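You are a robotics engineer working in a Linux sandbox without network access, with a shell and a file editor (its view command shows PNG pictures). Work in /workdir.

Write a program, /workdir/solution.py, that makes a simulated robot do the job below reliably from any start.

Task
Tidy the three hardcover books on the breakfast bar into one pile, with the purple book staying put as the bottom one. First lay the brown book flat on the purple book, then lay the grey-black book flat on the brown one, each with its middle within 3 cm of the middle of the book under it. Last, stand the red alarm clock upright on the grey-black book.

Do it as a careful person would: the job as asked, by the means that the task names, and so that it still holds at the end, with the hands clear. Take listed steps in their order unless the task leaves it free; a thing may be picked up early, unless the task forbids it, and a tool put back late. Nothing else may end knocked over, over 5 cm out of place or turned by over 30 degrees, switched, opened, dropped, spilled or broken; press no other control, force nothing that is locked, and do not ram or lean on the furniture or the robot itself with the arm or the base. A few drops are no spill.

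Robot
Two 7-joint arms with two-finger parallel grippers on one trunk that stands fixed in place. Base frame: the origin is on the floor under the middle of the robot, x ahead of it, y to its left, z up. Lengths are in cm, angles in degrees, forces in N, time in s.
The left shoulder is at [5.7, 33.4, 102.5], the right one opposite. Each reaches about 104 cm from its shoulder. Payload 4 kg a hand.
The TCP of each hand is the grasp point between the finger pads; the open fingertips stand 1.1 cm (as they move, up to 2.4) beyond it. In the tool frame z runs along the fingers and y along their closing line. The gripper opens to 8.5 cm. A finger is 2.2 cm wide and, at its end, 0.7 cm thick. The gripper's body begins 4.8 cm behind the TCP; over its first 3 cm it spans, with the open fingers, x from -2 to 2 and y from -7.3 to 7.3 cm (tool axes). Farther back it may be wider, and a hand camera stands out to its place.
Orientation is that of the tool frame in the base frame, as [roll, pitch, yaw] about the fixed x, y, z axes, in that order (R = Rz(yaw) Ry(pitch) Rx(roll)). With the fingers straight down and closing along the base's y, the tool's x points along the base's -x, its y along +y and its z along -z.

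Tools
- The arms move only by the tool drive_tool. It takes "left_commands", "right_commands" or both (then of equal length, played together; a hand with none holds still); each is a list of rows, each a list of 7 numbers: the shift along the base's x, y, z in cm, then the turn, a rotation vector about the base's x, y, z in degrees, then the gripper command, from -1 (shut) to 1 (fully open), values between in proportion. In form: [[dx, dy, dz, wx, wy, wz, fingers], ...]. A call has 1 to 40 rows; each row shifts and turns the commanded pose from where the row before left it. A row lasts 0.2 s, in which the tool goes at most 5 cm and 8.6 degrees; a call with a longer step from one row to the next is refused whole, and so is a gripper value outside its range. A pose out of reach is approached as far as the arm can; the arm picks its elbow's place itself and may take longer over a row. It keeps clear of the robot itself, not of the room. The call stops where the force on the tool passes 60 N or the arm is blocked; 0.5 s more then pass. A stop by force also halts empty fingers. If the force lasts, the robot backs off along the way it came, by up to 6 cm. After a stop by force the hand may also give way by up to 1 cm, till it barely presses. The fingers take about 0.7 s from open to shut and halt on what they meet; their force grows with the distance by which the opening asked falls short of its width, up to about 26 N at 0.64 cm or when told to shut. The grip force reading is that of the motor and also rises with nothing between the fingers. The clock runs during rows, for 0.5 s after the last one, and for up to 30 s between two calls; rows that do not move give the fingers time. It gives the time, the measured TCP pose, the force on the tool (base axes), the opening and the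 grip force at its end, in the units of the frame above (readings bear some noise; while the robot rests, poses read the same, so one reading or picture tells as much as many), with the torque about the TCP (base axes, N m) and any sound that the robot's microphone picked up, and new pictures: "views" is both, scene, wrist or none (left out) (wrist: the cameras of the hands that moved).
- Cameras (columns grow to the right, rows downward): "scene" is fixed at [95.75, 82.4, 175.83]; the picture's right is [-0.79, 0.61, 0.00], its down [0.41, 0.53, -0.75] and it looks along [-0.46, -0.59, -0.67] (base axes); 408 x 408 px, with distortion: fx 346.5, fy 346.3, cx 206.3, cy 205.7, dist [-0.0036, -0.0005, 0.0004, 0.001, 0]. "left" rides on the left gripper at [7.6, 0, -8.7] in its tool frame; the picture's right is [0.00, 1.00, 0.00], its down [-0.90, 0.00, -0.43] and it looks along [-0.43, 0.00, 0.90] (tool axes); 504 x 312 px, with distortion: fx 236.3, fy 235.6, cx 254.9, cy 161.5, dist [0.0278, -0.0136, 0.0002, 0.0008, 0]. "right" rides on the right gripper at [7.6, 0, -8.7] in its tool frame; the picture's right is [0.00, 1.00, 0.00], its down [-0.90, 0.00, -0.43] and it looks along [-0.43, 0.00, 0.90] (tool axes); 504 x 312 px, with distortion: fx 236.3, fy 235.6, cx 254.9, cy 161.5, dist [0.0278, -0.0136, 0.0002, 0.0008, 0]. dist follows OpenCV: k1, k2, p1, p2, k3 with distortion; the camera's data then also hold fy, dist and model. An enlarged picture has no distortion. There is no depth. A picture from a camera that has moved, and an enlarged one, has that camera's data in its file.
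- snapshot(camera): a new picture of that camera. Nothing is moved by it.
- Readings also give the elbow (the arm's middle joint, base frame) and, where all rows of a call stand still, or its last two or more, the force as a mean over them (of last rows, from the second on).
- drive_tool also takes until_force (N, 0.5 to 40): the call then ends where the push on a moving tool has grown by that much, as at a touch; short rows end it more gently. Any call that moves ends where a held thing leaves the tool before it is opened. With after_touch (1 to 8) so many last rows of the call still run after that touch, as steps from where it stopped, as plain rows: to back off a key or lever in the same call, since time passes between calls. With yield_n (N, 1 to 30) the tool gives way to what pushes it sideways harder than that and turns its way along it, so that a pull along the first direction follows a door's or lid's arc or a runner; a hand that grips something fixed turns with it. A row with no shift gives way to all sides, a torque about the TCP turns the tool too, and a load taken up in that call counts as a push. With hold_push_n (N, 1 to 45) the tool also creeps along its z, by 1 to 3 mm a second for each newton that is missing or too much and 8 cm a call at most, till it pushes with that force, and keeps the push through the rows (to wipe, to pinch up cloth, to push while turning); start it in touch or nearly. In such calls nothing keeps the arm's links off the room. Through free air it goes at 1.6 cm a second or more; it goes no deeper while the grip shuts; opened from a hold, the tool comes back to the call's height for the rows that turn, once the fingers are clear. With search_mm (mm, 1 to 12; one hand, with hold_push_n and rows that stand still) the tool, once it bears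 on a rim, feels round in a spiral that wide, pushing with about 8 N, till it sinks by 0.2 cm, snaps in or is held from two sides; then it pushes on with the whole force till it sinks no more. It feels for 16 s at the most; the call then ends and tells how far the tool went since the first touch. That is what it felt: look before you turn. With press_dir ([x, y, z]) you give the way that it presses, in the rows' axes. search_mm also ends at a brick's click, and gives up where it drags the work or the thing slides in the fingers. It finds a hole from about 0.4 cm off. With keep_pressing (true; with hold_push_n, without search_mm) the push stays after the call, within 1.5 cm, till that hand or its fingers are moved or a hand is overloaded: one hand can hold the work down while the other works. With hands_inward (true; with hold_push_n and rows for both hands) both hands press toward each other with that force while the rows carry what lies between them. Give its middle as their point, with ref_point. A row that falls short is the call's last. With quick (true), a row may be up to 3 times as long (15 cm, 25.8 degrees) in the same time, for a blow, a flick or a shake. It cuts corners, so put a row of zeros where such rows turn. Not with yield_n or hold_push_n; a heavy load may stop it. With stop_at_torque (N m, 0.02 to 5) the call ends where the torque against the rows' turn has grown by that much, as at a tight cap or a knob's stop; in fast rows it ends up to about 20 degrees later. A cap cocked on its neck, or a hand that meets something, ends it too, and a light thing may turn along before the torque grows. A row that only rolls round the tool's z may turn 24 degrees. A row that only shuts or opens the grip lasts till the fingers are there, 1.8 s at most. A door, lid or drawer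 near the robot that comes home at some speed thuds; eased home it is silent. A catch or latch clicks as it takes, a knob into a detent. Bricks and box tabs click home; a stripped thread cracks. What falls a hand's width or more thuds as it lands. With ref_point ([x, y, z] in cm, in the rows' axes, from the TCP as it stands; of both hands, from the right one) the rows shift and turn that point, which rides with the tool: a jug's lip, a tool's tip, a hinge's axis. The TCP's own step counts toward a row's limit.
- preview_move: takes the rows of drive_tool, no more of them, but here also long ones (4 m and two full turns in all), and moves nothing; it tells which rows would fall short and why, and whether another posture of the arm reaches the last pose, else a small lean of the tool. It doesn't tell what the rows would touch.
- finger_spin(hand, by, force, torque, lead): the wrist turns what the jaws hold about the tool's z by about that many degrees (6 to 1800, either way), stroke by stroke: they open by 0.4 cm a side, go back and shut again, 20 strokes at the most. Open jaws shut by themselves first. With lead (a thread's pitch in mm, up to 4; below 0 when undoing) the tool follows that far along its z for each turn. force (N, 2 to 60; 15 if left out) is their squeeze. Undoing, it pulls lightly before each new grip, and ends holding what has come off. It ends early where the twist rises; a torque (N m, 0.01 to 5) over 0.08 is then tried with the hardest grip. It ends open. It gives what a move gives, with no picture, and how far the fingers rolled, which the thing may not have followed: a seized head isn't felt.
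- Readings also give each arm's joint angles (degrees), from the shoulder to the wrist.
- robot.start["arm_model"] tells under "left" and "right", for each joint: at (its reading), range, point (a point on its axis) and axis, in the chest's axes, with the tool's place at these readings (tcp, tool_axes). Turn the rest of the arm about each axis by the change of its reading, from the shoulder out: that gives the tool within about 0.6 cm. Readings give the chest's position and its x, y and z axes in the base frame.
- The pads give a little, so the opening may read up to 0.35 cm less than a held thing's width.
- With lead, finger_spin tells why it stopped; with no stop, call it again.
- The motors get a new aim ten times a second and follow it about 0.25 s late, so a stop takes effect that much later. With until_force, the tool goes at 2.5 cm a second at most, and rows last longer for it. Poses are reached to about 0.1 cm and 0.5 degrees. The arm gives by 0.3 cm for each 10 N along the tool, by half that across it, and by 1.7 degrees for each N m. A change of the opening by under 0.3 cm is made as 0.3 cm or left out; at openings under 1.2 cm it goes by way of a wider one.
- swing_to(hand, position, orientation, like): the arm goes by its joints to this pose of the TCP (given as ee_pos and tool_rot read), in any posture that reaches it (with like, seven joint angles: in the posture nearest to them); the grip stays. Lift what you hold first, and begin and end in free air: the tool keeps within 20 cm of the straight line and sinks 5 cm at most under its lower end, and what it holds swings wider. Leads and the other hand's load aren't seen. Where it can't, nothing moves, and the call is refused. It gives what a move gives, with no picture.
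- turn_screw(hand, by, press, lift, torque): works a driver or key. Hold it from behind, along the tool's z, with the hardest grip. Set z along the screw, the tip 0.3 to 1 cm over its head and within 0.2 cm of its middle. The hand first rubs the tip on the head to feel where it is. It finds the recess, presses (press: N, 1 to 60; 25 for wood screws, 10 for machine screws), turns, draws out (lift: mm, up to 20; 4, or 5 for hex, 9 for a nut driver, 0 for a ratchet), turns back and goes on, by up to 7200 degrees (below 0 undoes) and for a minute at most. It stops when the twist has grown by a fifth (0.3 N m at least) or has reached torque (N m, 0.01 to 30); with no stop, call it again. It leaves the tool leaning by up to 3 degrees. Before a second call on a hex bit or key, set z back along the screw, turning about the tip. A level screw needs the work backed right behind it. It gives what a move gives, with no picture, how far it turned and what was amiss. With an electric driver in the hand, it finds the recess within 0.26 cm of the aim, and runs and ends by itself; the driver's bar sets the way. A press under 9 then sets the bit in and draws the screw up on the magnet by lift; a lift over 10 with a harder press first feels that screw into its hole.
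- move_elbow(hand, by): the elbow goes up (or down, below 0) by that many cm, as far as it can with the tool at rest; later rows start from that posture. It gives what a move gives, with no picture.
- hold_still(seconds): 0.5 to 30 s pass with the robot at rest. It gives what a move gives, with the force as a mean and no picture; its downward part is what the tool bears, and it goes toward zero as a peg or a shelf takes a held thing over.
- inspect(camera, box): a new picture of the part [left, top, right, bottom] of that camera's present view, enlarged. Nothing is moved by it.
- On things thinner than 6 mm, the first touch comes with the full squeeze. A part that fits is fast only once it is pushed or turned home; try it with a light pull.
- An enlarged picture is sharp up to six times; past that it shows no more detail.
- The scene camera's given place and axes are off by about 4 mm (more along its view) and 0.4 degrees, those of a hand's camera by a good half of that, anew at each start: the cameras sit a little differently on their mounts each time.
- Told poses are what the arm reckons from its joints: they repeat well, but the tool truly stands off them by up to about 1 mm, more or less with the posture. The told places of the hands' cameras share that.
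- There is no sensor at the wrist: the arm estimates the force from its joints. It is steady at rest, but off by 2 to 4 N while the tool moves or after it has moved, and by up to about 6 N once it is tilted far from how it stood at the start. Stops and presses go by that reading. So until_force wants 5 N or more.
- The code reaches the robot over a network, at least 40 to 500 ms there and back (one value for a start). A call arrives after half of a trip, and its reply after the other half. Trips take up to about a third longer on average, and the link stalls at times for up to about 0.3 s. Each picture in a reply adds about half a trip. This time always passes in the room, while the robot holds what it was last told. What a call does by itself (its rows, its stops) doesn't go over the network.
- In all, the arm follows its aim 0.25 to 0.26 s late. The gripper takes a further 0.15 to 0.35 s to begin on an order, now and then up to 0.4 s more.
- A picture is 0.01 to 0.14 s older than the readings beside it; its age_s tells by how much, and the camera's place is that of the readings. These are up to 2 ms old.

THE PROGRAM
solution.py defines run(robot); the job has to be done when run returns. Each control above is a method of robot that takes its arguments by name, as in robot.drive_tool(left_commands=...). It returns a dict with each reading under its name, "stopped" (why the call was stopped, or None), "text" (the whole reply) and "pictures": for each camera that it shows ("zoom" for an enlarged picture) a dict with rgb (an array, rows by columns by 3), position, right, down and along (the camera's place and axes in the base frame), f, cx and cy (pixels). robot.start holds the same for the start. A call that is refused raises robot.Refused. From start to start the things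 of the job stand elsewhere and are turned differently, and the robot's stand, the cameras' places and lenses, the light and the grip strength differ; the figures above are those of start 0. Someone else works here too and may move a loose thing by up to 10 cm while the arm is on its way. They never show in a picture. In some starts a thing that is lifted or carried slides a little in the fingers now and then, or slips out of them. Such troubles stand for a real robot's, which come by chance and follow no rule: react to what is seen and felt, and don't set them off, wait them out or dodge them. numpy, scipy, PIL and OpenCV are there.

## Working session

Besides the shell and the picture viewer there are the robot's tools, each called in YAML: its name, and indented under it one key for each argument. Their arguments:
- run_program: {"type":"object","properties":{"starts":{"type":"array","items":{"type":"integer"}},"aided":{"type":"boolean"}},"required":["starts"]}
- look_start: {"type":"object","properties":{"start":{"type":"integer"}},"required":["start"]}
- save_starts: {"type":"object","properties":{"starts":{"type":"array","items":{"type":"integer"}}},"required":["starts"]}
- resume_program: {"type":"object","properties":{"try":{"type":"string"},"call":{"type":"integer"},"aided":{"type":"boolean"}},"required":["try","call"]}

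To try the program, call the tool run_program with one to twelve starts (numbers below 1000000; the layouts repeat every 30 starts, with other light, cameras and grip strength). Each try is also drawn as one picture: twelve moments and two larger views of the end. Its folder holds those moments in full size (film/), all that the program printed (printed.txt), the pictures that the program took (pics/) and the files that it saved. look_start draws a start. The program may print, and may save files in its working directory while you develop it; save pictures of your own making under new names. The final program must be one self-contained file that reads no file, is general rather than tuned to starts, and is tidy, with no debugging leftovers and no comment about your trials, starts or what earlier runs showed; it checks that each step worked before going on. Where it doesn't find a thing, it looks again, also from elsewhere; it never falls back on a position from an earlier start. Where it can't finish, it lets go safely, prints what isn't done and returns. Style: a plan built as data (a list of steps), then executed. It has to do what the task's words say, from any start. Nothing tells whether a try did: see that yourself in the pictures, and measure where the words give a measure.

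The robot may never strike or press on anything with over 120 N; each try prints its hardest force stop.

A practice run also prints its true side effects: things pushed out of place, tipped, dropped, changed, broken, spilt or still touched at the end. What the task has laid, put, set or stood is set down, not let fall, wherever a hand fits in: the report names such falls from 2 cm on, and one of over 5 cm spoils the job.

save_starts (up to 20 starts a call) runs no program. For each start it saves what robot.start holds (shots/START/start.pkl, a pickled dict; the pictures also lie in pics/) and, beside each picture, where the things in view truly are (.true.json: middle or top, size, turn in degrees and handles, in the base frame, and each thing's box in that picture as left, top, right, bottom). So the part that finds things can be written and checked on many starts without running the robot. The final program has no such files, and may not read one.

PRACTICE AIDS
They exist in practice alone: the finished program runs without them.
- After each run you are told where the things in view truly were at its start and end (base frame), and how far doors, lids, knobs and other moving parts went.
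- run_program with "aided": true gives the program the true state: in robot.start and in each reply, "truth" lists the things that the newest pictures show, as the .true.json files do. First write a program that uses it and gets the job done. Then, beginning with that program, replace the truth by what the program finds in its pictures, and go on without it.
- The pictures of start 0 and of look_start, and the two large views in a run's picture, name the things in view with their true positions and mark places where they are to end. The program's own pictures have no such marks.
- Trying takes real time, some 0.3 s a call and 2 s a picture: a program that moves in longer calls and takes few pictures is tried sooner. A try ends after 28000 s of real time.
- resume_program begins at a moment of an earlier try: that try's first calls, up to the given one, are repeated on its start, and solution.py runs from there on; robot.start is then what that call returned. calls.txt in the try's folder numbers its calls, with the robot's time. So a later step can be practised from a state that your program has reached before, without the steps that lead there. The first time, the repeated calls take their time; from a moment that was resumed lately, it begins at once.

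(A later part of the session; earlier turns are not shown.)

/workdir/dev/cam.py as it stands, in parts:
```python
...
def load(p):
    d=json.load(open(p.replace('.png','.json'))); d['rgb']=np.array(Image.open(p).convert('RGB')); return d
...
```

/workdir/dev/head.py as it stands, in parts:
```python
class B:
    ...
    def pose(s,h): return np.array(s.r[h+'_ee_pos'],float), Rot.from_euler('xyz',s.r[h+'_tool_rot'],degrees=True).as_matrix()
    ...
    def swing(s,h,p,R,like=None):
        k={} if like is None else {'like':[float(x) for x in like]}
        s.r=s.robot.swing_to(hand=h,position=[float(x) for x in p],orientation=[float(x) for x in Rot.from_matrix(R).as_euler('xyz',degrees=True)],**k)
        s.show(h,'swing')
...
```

View /tmp/a.png

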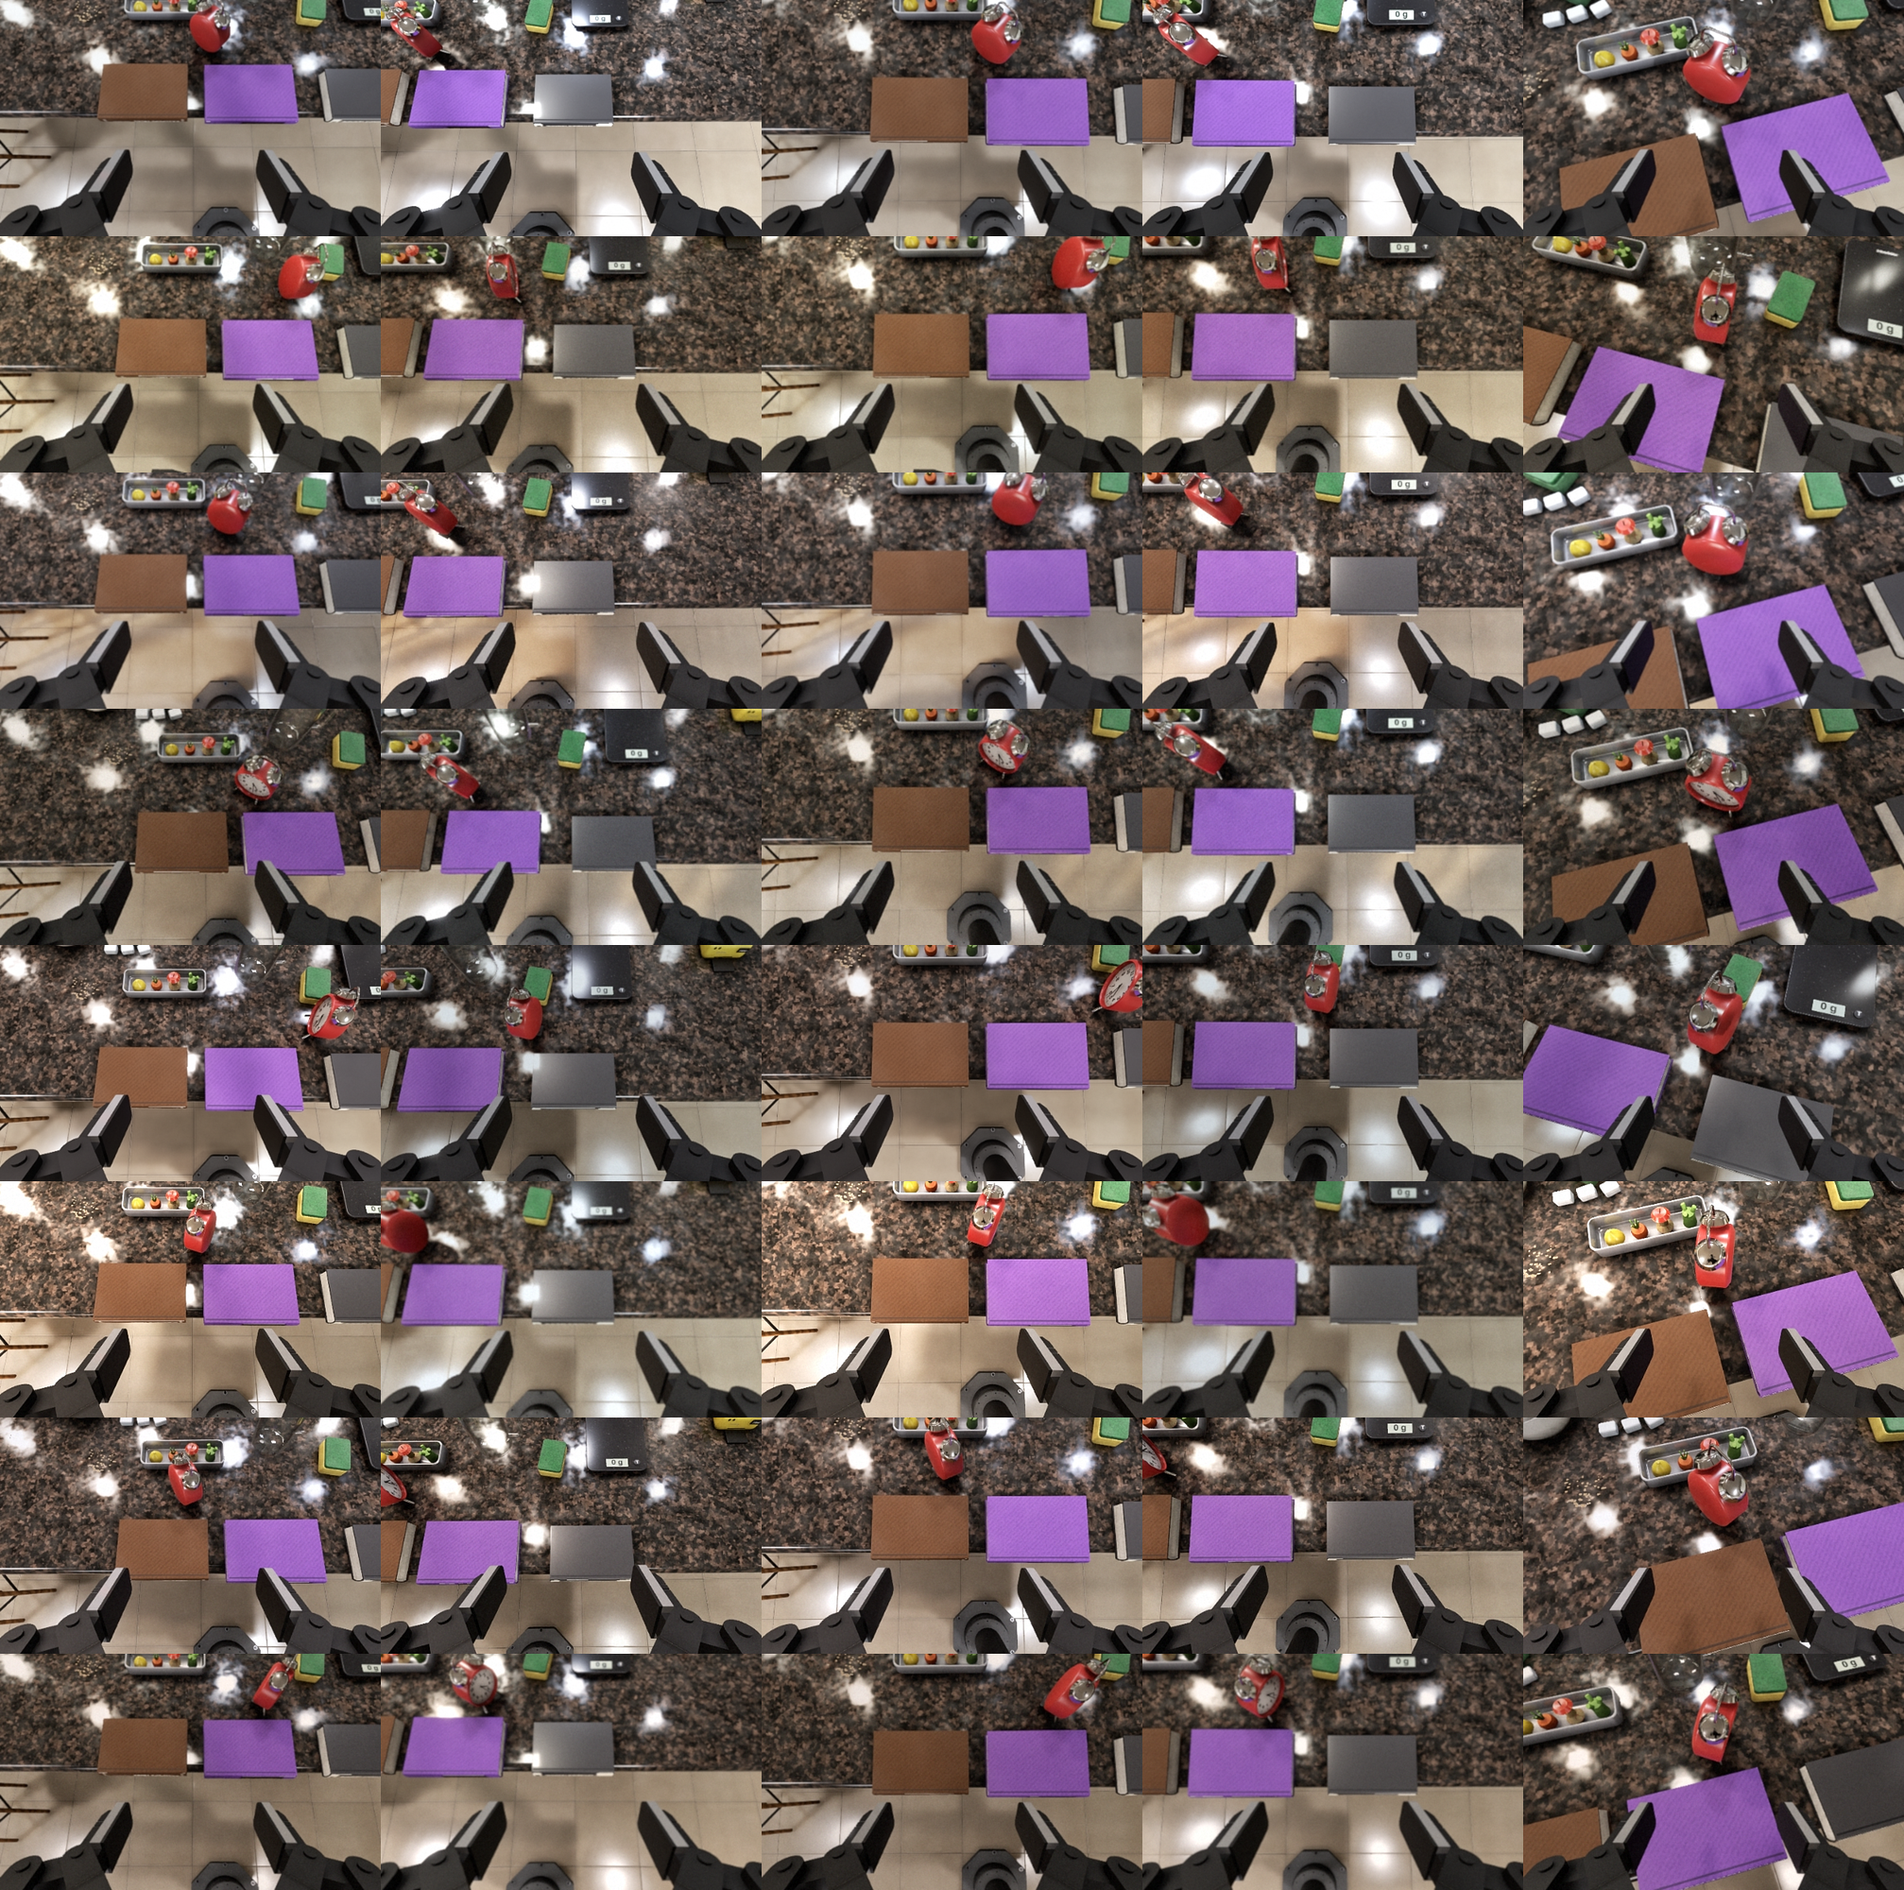

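```bash
mkdir -p /workdir/src; cd /workdir; cat > src/a_facts.py <<'E'
"""Pile up the three books on the breakfast bar and stand the alarm clock on top.

The books are wider than the jaws, so a level hand takes each by the spine where
it overhangs the bar, lays it on the pile with the lower finger still in front
of the book below, and two fingertips then push it home.  The other hand looks
on from above.  The clock is carried by its handle.

Lengths are in cm and angles in degrees, in the robot's base frame.
"""
from dataclasses import dataclass, replace

import cv2
import numpy as np
from scipy.optimize import least_squares, minimize
from scipy.spatial.transform import Rotation

# ---------------------------------------------------------------- the things

BAR_TOP = 91.5
BOOK_SIZE = {                    # spine to fore-edge, along the spine, thickness
    "purple": (15.5, 22.8, 2.9),
    "brown": (15.0, 22.0, 3.4),
    "grey-black": (13.6, 20.0, 3.2),
}
CLOCK_RADIUS = 4.9
CLOCK_MIDDLE = 6.45              # height of the dial's middle over the feet
CLOCK_HANDLE = 14.8              # height at which the handle is pinched
CLOCK_HEIGHT = 15.5
UP = np.array([0.0, 0.0, 1.0])


class Trouble(Exception):
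    """A step did not go as meant."""


def heading(angle):
    """The level unit vector at this angle from the base's x."""
    return np.array([np.cos(np.radians(angle)), np.sin(np.radians(angle)), 0.0])


def wrap(angle, period=360.0):
    return (angle + period / 2) % period - period / 2


@dataclass
class Book:
    """A book; `top` is the middle of its upper cover, `yaw` points from spine to fore-edge."""
    name: str
    top: np.ndarray
    yaw: float = 0.0
    roll: float = 0.0
    pitch: float = 0.0

    @property
    def size(self):
        return np.array(BOOK_SIZE[self.name])

    @property
    def axes(self):
        return Rotation.from_euler("xyz", [self.roll, self.pitch, self.yaw], degrees=True).as_matrix()

    def at(self, points):
        """Points given in the book's own axes, from `top`, in the base frame."""
        return self.top + np.asarray(points, float) @ self.axes.T

    def corners(self, grow=0.0):
        half = self.size / 2 + grow
        return self.at([[x * half[0], y * half[1], z] for z in (0, -self.size[2])
                        for x, y in ((-1, -1), (1, -1), (1, 1), (-1, 1))])


@dataclass
class Clock:
    """The upright clock; `foot` lies under its middle, `yaw` runs along its dial."""
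    foot: np.ndarray
    yaw: float
    match: float = 0.0


@dataclass
class Edge:
    """The bar's front: a point of it and the direction that leads onto the bar."""
    point: np.ndarray
    yaw: float

    def inside(self, points):
        return (np.asarray(points) - self.point) @ heading(self.yaw)


E
cat > src/b_vision.py <<'E'
# ---------------------------------------------------------------- seeing

CELL = 0.4                       # grain of the plan views


class View:
    """A picture with its camera."""

    def __init__(self, picture, on_hand=True):
        self.rgb = picture["rgb"].astype(np.float32)
        self.position = np.array(picture["position"], float)
        self.axes = np.array([picture["right"], picture["down"], picture["along"]], float)
        self.focal = np.array([picture["f"], picture.get("fy", picture["f"])], float)
        self.centre = np.array([picture["cx"], picture["cy"]], float)
        self.dist = picture.get("dist", np.zeros(5))
        self.free = np.ones(self.rgb.shape[:2], np.uint8)
        if on_hand:              # the open fingers stand in the lower corners
            rows, cols = np.indices(self.free.shape)
            across = np.abs(cols - self.centre[0]) / self.focal[0]
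            down = (rows - self.centre[1]) / self.focal[1]
            self.free[(across > 0.28) & (down > 0.11) & (down > 0.6 * across - 0.22)] = 0

    def project(self, points):
        local = (np.asarray(points, float) - self.position) @ self.axes.T
        depth = np.maximum(local[..., 2], 1e-3)
        x, y = np.clip(local[..., 0] / depth, -1.6, 1.6), np.clip(local[..., 1] / depth, -1.6, 1.6)
        k1, k2, p1, p2, k3 = self.dist
        r2 = x * x + y * y
        radial = 1 + r2 * (k1 + r2 * (k2 + r2 * k3))
        bent = [x * radial + 2 * p1 * x * y + p2 * (r2 + 2 * x * x),
                y * radial + 2 * p2 * x * y + p1 * (r2 + 2 * y * y)]
        return np.stack(bent, -1) * self.focal + self.centre

    def sample(self, points, hidden_by=()):
        """The colours at a 2-d array of points, and which of them can be seen."""
        free = self.free.copy()
        for corners in hidden_by:
            cv2.fillConvexPoly(free, cv2.convexHull(self.project(corners).round().astype(np.int32)), 0)
        pixels = self.project(points).astype(np.float32)
        return (cv2.remap(self.rgb, pixels, None, cv2.INTER_LINEAR),
                cv2.remap(free, pixels, None, cv2.INTER_NEAREST) > 0)


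def plan_grid(middle, reach, yaw=0.0, cell=CELL):
    """A level grid of points round `middle`; its rows advance along `yaw`."""
    along, across = (np.arange(-n, n + 1) * cell for n in np.round(np.divide(reach, cell)))
    return middle + along[:, None, None] * heading(yaw) + across[None, :, None] * heading(yaw + 90)


def hue_saturation(rgb):
    hsv = cv2.cvtColor(np.clip(rgb / 255, 0, 1).astype(np.float32), cv2.COLOR_RGB2HSV)
    return wrap(hsv[..., 0]), hsv[..., 1], hsv[..., 2]


def roughness(rgb):
    """Mottling in a plan view: high on the granite, low on a cover or the floor."""
    grey = cv2.GaussianBlur(rgb.mean(-1), (0, 0), 0.6)
    detail = np.abs(grey - cv2.medianBlur(grey, 5))
    return cv2.blur(detail / (grey + 15), (3, 3))


def cover_colour(name, rgb):
    hue, saturation, value = hue_saturation(rgb)
    if name == "purple":
        return (hue > -115) & (hue < -50) & (saturation > 0.22) & (value > 0.15)
    if name == "brown":
        return (hue > 11) & (hue < 38) & (saturation > 0.38) & (value > 0.15)
    return saturation < 0.27


def cover_evidence(name, rgb):
    """Where a plan view looks like this book's cover."""
    smooth = roughness(rgb) < 0.012 if name == "grey-black" else roughness(rgb) < 0.03
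    return cover_colour(name, rgb) & (smooth | (name == "purple"))


def search_book(view, guess, reach, turn, hidden_by=()):
    """The outline near `guess` that best holds the cover's colour, and how well it does."""
    width, length, _ = guess.size
    inner = (int(round(length / CELL)) | 1, int(round(width / CELL)) | 1)
    outer = (inner[0] + 12, inner[1] + 12)
    best = (-np.inf, guess, 0.0, 0.0)
    for swing in np.arange(-turn, turn + 1, 5):
        grid = plan_grid(guess.top, np.add(reach, (width / 2 + 3, length / 2 + 3)), guess.yaw + swing)
        rgb, seen = view.sample(grid, hidden_by)
        cover = (cover_evidence(guess.name, rgb) & seen).astype(np.float32)
        held, visible, around = (cv2.boxFilter(image, -1, box, normalize=False) / np.prod(inner) for image, box in
                                 ((cover, inner), (seen.astype(np.float32), inner), (cover, outer)))
        offset = grid - guess.top
        score = 2 * held - visible - (around - held) - 0.002 * np.linalg.norm(offset, axis=-1) - 0.0005 * abs(swing)
        score[(np.abs(offset[..., :2]) > np.add(reach, CELL)).any(-1)] = -np.inf
        cell = np.unravel_index(score.argmax(), score.shape)
        if score[cell] > best[0]:
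            best = (score[cell], replace(guess, top=grid[cell], yaw=guess.yaw + swing), held[cell], visible[cell])
    return best[1:]


def cover_border(view, book, hidden_by=()):
    """Points where the cover ends at its fore-edge and its two ends: rays, and which side they belong to."""
    half = book.size / 2
    outward = np.arange(-1.7, 1.7, 0.05)
    rays, sides = [], []
    for axis, sign in ((0, 1), (1, 1), (1, -1)):
        along = np.arange(-half[1 - axis] + (0.8 if axis == 0 else 2.0), half[1 - axis] - 0.7, 0.6)
        local = np.zeros((len(along), len(outward), 3))
        local[..., axis] = sign * (half[axis] + outward)
        local[..., 1 - axis] = along[:, None]
        points = book.at(local)
        rgb, seen = view.sample(points, hidden_by)
        own = rgb[:, :12].mean(1, keepdims=True)
        change = np.linalg.norm(rgb - own, axis=-1) / (np.linalg.norm(own, axis=-1) + 40)
        slope = np.gradient(cv2.GaussianBlur(change, (7, 1), 0), axis=1)
        for k in np.flatnonzero(seen.all(1) & cover_colour(book.name, own)[:, 0] & (change.max(1) > 0.2)):
            first = np.argmax(change[k] > 0.16)
            if first > 12:
                rays.append(points[k, first - 3 + slope[k, first - 3:first + 6].argmax()] - view.position)
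                sides.append((axis, sign))
    return np.reshape(rays, (-1, 3)), np.reshape(sides, (-1, 2)).astype(int)


def fit_book(views, book, hidden_by=(), free=(3, 3, 0.01, 8, 0.01, 0.01)):
    """Draw the outline onto the cover's border.  `free` is the leeway in x, y, z, yaw, roll and pitch."""
    def posed(start, change):
        change = change * free
        return replace(start, top=start.top + change[:3], yaw=start.yaw + change[3],
                       roll=start.roll + change[4], pitch=start.pitch + change[5])

    def misses(change):
        trial = posed(book, change)
        found = [0.1 * change]
        for view, (rays, sides) in zip(views, borders):
            origin, rays = (view.position - trial.top) @ trial.axes, rays @ trial.axes
            hits = origin - rays * origin[2] / rays[:, 2:]
            found.append(hits[np.arange(len(hits)), sides[:, 0]] * sides[:, 1] - trial.size[sides[:, 0]] / 2)
        return np.concatenate(found)

    change = np.zeros(6)
    for _ in range(3):
        borders = [cover_border(view, posed(book, change), hidden_by) for view in views]
        change = least_squares(misses, change, loss="soft_l1", f_scale=0.1).x
    sides = np.concatenate([sides for _, sides in borders])
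    close = np.abs(misses(change)[6:]) < 0.3
    support = [int((close & (sides == side).all(1)).sum()) for side in ((0, 1), (1, 1), (1, -1))]
    return posed(book, change), support


def find_edge(views, near, books):
    """The line near this point where the light floor gives way to the dark granite, or None."""
    found = []
    for view in views:
        grid = plan_grid(np.array([near[0], view.position[1], BAR_TOP - 2]), (14, 42))
        rgb, seen = view.sample(grid, [book.corners(1.0) for book in books])
        stone = cv2.blur(roughness(rgb), (3, 7)) > 0.025
        light = cv2.GaussianBlur(rgb.mean(-1), (5, 1), 0)
        for column in range(0, grid.shape[1], 2):
            for row in range(8, grid.shape[0] - 9):
                before, after = light[row - 6:row - 1, column], light[row + 1:row + 8, column]
                if (seen[row - 6:row + 8, column].all() and stone[row + 5, column] and before.min() > 1.5 * np.median(after)
                        and light[row, column] < (np.median(before) + np.median(after)) / 2 <= light[row - 1, column]):
                    share = ((light[row - 1, column] - (np.median(before) + np.median(after)) / 2)
                             / (light[row - 1, column] - light[row, column]))
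                    found.append(grid[row - 1, column] + [CELL * share, 0, 0])
                    break
    if len(found) < 20:
        return None
    x, y = np.array(found)[:, :2].T
    slopes = np.tan(np.radians(np.arange(-20, 20.1, 0.5)))
    offsets = x - slopes[:, None] * y
    agree = np.abs(offsets[:, :, None] - offsets[:, None, :]) < 0.4
    inliers = agree[np.unravel_index(agree.sum(2).argmax(), offsets.shape)]
    if inliers.sum() < 20 or np.ptp(y[inliers]) < 25:
        return None
    slope, offset = np.polyfit(y[inliers], x[inliers], 1)
    return Edge(np.array([offset, 0.0, BAR_TOP]), -np.degrees(np.arctan(slope)))


def redness(rgb):
    hue, saturation, value = hue_saturation(rgb)
    return (hue > -22) & (hue < 9) & (saturation > 0.5) & (value > 0.13)


def clock_parts():
    """The red case, the dial and the two bells as point clouds round the dial's middle: x along the dial, y back."""
    turn = np.linspace(0, 2 * np.pi, 28, endpoint=False)

    def rings(profile):
        return np.vstack([np.c_[r * np.cos(turn), np.full_like(turn, y), r * np.sin(turn)] for y, r in profile])

    case = rings([(-2.5, 4.55), (-2.0, CLOCK_RADIUS), (1.5, CLOCK_RADIUS), (2.2, 4.4), (2.7, 2.0)])
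    dial = rings([(-2.4, 3.9)])
    bell = rings([(5.4, 2.0), (6.1, 1.85), (6.7, 1.0)])[:, [0, 2, 1]] + [0, -0.3, 0]
    return case, dial, [Rotation.from_euler("y", lean, degrees=True).apply(bell) for lean in (-27, 27)]


CLOCK_CASE, CLOCK_DIAL, CLOCK_BELLS = clock_parts()


def clock_match(view, red, middle, axes):
    """Overlap, from 0 to 1, of the red in a view with that of a clock so placed."""
    def outline(points):
        pixels = view.project(middle + points @ axes.T) - corner
        return cv2.convexHull((pixels * 32 + 8).round().astype(np.int32))

    corner, wanted, free = red
    drawn = np.zeros_like(wanted)
    cv2.fillConvexPoly(drawn, outline(CLOCK_CASE), 1, shift=4)
    towards = (view.position - middle) @ axes
    hidden = [bell for bell in CLOCK_BELLS if bell.mean(0) @ towards > -0.3 * np.linalg.norm(towards) * 6]
    for part in hidden + [CLOCK_DIAL] * int(towards[1] < -2.5):
        cv2.fillConvexPoly(drawn, outline(part), 0, shift=4)
    drawn &= free
    return np.count_nonzero(drawn & wanted) / max(np.count_nonzero(drawn | wanted), 1)


def red_patch(view, middle):
    """The red round a point in a view, at twice the picture's grain: its corner, the red, and what isn't covered."""
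    centre = view.project(middle)
    radius = 11 * view.focal[0] / np.linalg.norm(middle - view.position)
    corner = centre - radius
    steps = np.arange(0, 2 * radius, 0.5, dtype=np.float32) - 0.25
    pixels = (np.stack(np.meshgrid(steps, steps), -1) + corner).astype(np.float32)
    free = cv2.remap(view.free, pixels, None, cv2.INTER_NEAREST)
    red = redness(cv2.remap(view.rgb, pixels, None, cv2.INTER_LINEAR)).astype(np.uint8) & free
    count, labels, stats, _ = cv2.connectedComponentsWithStats(cv2.morphologyEx(red, cv2.MORPH_OPEN, np.ones((3, 3))))
    areas = stats[1:, cv2.CC_STAT_AREA]
    return corner, np.isin(labels, 1 + np.flatnonzero(areas >= 0.35 * areas.max(initial=0))).astype(np.uint8), free


def spot_red(view, near, reach):
    """The middle of the largest red thing near a point, at that point's height, or None."""
    grid = plan_grid(near, reach)
    rgb, seen = view.sample(grid)
    red = (redness(rgb) & seen).astype(np.float32)
    area = cv2.boxFilter(red, -1, (27, 27), normalize=False) * CELL ** 2
    cell = np.unravel_index(area.argmax(), area.shape)
    if area[cell] < 15:
        return None
    return grid[(red > 0) & (np.linalg.norm(grid - grid[cell], axis=-1) < 7)].mean(0)


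def fit_clock(views, foot):
    """The upright clock near `foot` that best explains the red in these views."""
    patches = [red_patch(view, foot + CLOCK_MIDDLE * UP) for view in views]

    def mismatch(pose):
        middle = foot + [pose[0], pose[1], CLOCK_MIDDLE]
        axes = Rotation.from_euler("z", pose[2] * 15, degrees=True).as_matrix()
        return 1 - np.mean([clock_match(view, red, middle, axes) for view, red in zip(views, patches)])

    def descend(start, step, calls):
        simplex = np.vstack([start, start + step * np.eye(3)])
        return minimize(mismatch, start, method="Nelder-Mead", options={"initial_simplex": simplex, "maxfev": calls})

    rough = sorted((descend(np.array([0.0, 0.0, turn]), 1.0, 30) for turn in range(0, 24, 2)), key=lambda r: r.fun)
    best = min((descend(result.x, 0.4, 70) for result in rough[:3]), key=lambda r: r.fun)
    return Clock(foot + [best.x[0], best.x[1], 0], wrap(best.x[2] * 15), 1 - best.fun)


E
cat > dev/tv.py <<'E'
import pickle,sys,time,glob
exec(open('/workdir/src/a_facts.py').read()+open('/workdir/src/b_vision.py').read())
np.set_printoptions(precision=2,suppress=True,linewidth=200)
NM={220:'brown',228:'purple',200:'grey-black'}
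def tr(T):
    o={}
    for t in T:
        if t['name']=='book':o[NM[round(max(t['size'])*10)]]=t
        if t['name']=='alarm clock':o['clock']=t
    return o
if __name__=='__main__':
  for i in range(10):
    o=pickle.load(open(f'/workdir/runs/010_start{i}/survey.pkl','rb')); T=tr(o[2][2]); V=[View(x[1],x[0]!='scene') for x in o]
    t0=time.time()
    for n,vs in(('purple',(0,1,3,4)),('brown',(0,3)),('grey-black',(1,4))):
        s=''
        for k in vs:
            g=Book(n,np.array([68,0,BAR_TOP+BOOK_SIZE[n][2]]))
            b,held,vis=search_book(V[k],g,(18,48),30)
            b,sup=fit_book([V[k]],b)
            s+=f"| {(b.top-T[n]['centre'])[:2]} {b.yaw:.1f} {held:.2f}/{vis:.2f} {sup}"
        print(i,n[:5],s)
    books=[Book(n,np.array(T[n]['centre'])+[0,0,BOOK_SIZE[n][2]/2]) for n in BOOK_SIZE]
    es=[find_edge([V[k]],books[0].top-[5,0,0],books) for k in(0,1,3,4)]
    print('   edge',[e and (round(e.point[0]-books[0].top[0],2),round(e.yaw,1)) for e in es],round(time.time()-t0,1))
E
python3 dev/tv.py | sed 's/np.float64//g'
```

```text
0 purpl | [0.31 0.04] 0.3 1.00/1.00 [36, 22, 22]| [-0.6  -0.27] -0.1 0.99/1.00 [36, 22, 21]| [0.19 0.16] -0.1 0.99/0.99 [36, 19, 22]| [-0.42 -0.23] -0.1 0.96/0.96 [36, 22, 22]
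0 brown | [0.26 0.06] 0.3 0.87/1.00 [33, 20, 21]| [0.3  0.04] -0.2 0.90/0.98 [28, 21, 20]
0 grey- | [-14.76  31.55] -0.4 0.52/0.56 [29, 3, 0]| [-13.02   8.42] -7.5 0.84/1.00 [13, 3, 0]
   edge [None, ((-5.95), (0.0)), ((-5.18), (-0.0)), ((-5.76), (0.1))] 1.2
1 purpl | [0.17 0.09] -0.2 0.99/0.99 [36, 9, 22]| [ 0.38 -0.2 ] 0.3 1.00/1.00 [35, 22, 14]| [0.18 0.18] -0.2 0.99/0.99 [36, 22, 22]| [ 0.25 -0.43] 0.6 0.99/0.99 [36, 22, 21]
1 brown | [0.25 0.03] -0.4 0.92/0.99 [32, 21, 20]| [0.25 0.01] -0.1 0.89/1.00 [28, 21, 21]
1 grey- | [ 0.44 -0.24] 0.2 0.75/1.00 [31, 16, 17]| [ 0.37 -0.21] 0.3 0.76/0.99 [31, 19, 19]
   edge [None, ((-5.22), (0.4)), ((-5.18), (-0.2)), ((-5.26), (0.5))] 1.0
2 purpl | [0.2  0.48] -0.1 0.98/0.99 [36, 22, 22]| [0.35 0.1 ] -0.2 0.99/0.99 [34, 22, 5]| [0.19 0.44] -0.3 0.98/0.99 [36, 22, 22]| [ 0.28 -0.09] -0.1 0.98/0.99 [36, 22, 22]
2 brown | [0.26 0.09] -0.3 0.88/1.00 [31, 21, 20]| [0.26 0.05] -0.1 0.87/0.98 [25, 21, 20]
2 grey- | [0.24 0.11] -0.2 0.73/0.99 [31, 13, 18]| [0.22 0.16] -0.1 0.75/0.97 [31, 19, 17]
   edge [None, ((-5.23), (0.0)), ((-5.09), (-0.2)), ((-5.2), (0.1))] 1.1
3 purpl | [0.37 0.02] 0.3 1.00/1.00 [36, 22, 22]| [ 0.18 -0.11] 0.0 0.99/0.99 [36, 22, 22]| [0.38 0.11] 0.2 1.00/1.00 [36, 20, 22]| [ 0.14 -0.22] 0.2 0.98/0.99 [36, 22, 21]
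3 brown | [0.23 0.02] 0.2 0.87/0.99 [33, 20, 20]| [0.23 0.02] 0.2 0.89/0.98 [27, 20, 18]
3 grey- | [0.16 0.01] -0.1 0.78/1.00 [31, 6, 19]| [0.19 0.01] 0.0 0.72/0.96 [31, 14, 18]
   edge [((-5.1), (0.3)), ((-5.27), (0.1)), ((-5.01), (0.3)), ((-5.25), (0.2))] 1.1
4 purpl | [-0.07  0.21] 0.0 0.76/0.76 [36, 7, 22]| [0.01 0.22] 0.1 0.77/0.77 [36, 22, 21]| [-0.11  0.27] 0.1 0.99/0.99 [36, 22, 22]| [-0.12  0.09] 0.0 0.97/0.97 [36, 22, 19]
4 brown | [-0.12  0.08] 0.1 0.88/0.97 [30, 15, 21]| [-0.17  0.05] 0.0 0.88/0.97 [28, 20, 20]
4 grey- | [-0.05  0.48] 0.1 0.64/0.82 [31, 15, 13]| [-0.21  0.43] -0.0 0.76/0.97 [31, 17, 18]
   edge [None, None, ((-5.5), (0.1)), ((-5.58), (0.2))] 0.9
5 purpl | [0.05 0.27] 0.0 0.79/0.79 [36, 22, 16]| [0.17 0.26] 0.1 0.86/0.86 [36, 22, 16]| [0.02 0.31] -0.2 0.99/0.99 [36, 21, 22]| [0.07 0.07] 0.3 0.99/0.99 [36, 22, 22]
5 brown | [0.05 0.12] 0.0 0.73/0.81 [31, 16, 21]| [0.07 0.1 ] -0.1 0.86/0.98 [29, 21, 20]
5 grey- | [0.11 0.09] -0.1 0.73/1.00 [31, 12, 16]| [0.06 0.18] 0.1 0.74/0.96 [31, 18, 17]
   edge [None, None, ((-5.32), (-0.1)), ((-5.36), (0.2))] 1.0
6 purpl | [0.41 0.01] 0.1 0.99/1.00 [36, 22, 22]| [ 0.34 -0.1 ] -0.1 0.99/0.99 [36, 22, 22]| [0.33 0.13] -0.2 0.97/0.97 [36, 19, 22]| [ 0.23 -0.15] 0.0 0.98/0.99 [36, 22, 16]
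6 brown | [0.45 0.09] 0.0 0.89/0.99 [34, 20, 21]| [0.39 0.05] -0.0 0.89/0.98 [27, 21, 20]
6 grey- | [ 0.2  -0.12] -0.4 0.77/1.00 [31, 7, 19]| [ 0.14 -0.01] 0.0 0.76/0.97 [31, 19, 18]
   edge [None, ((-5.27), (0.0)), None, ((-5.31), (0.1))] 1.1
7 purpl | [-0.07 -0.06] -0.1 0.77/0.77 [36, 13, 22]| [0.03 0.72] 0.3 0.78/0.78 [36, 22, 12]| [-0.1  -0.05] -0.2 0.99/0.99 [36, 19, 22]| [0.03 0.62] 0.3 0.99/0.99 [36, 22, 18]
7 brown | [ 0.02 -0.12] -0.3 0.80/0.90 [31, 16, 20]| [-0.   -0.12] -0.3 0.86/0.98 [32, 21, 18]
7 grey- | [0.09 0.61] 0.1 0.69/0.96 [31, 19, 13]| [0.05 0.67] 0.2 0.73/0.98 [31, 17, 19]
   edge [None, None, None, ((-5.48), (0.3))] 1.0
8 purpl | [0.17 0.38] -0.0 0.99/1.00 [35, 22, 22]| [0.6  0.18] 0.2 1.00/1.00 [36, 22, 18]| [0.21 0.37] -0.1 0.98/0.99 [36, 22, 22]| [0.46 0.1 ] 0.3 0.99/1.00 [36, 22, 21]
8 brown | [ 0.21 -0.09] -0.2 0.86/1.00 [30, 21, 21]| [ 0.27 -0.27] -0.4 0.86/0.98 [28, 21, 20]
8 grey- | [0.69 0.  ] 0.4 0.72/1.00 [31, 18, 14]| [ 0.55 -0.15] -0.3 0.76/0.99 [31, 9, 19]
   edge [((-5.14), (-0.2)), ((-5.03), (0.2)), ((-5.01), (-0.2)), ((-5.09), (0.2))] 0.9
9 purpl | [0.47 0.05] 0.3 1.00/1.00 [36, 22, 22]| [0.55 0.52] 0.6 1.00/1.00 [36, 22, 19]| [0.34 0.2 ] 0.1 1.00/1.00 [36, 22, 22]| [0.51 0.17] 0.2 1.00/1.00 [36, 22, 10]
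9 brown | [ 0.3  -0.13] 0.2 0.85/1.00 [32, 19, 21]| [ 0.28 -0.07] -0.0 0.89/0.98 [27, 21, 20]
9 grey- | [ 0.72 -0.01] 0.3 0.77/1.00 [31, 0, 18]| [ 0.67 -0.26] -0.4 0.78/0.99 [31, 8, 19]
   edge [None, ((-5.14), (0.2)), ((-5.01), (0.1)), ((-5.03), (0.2))] 1.0
```

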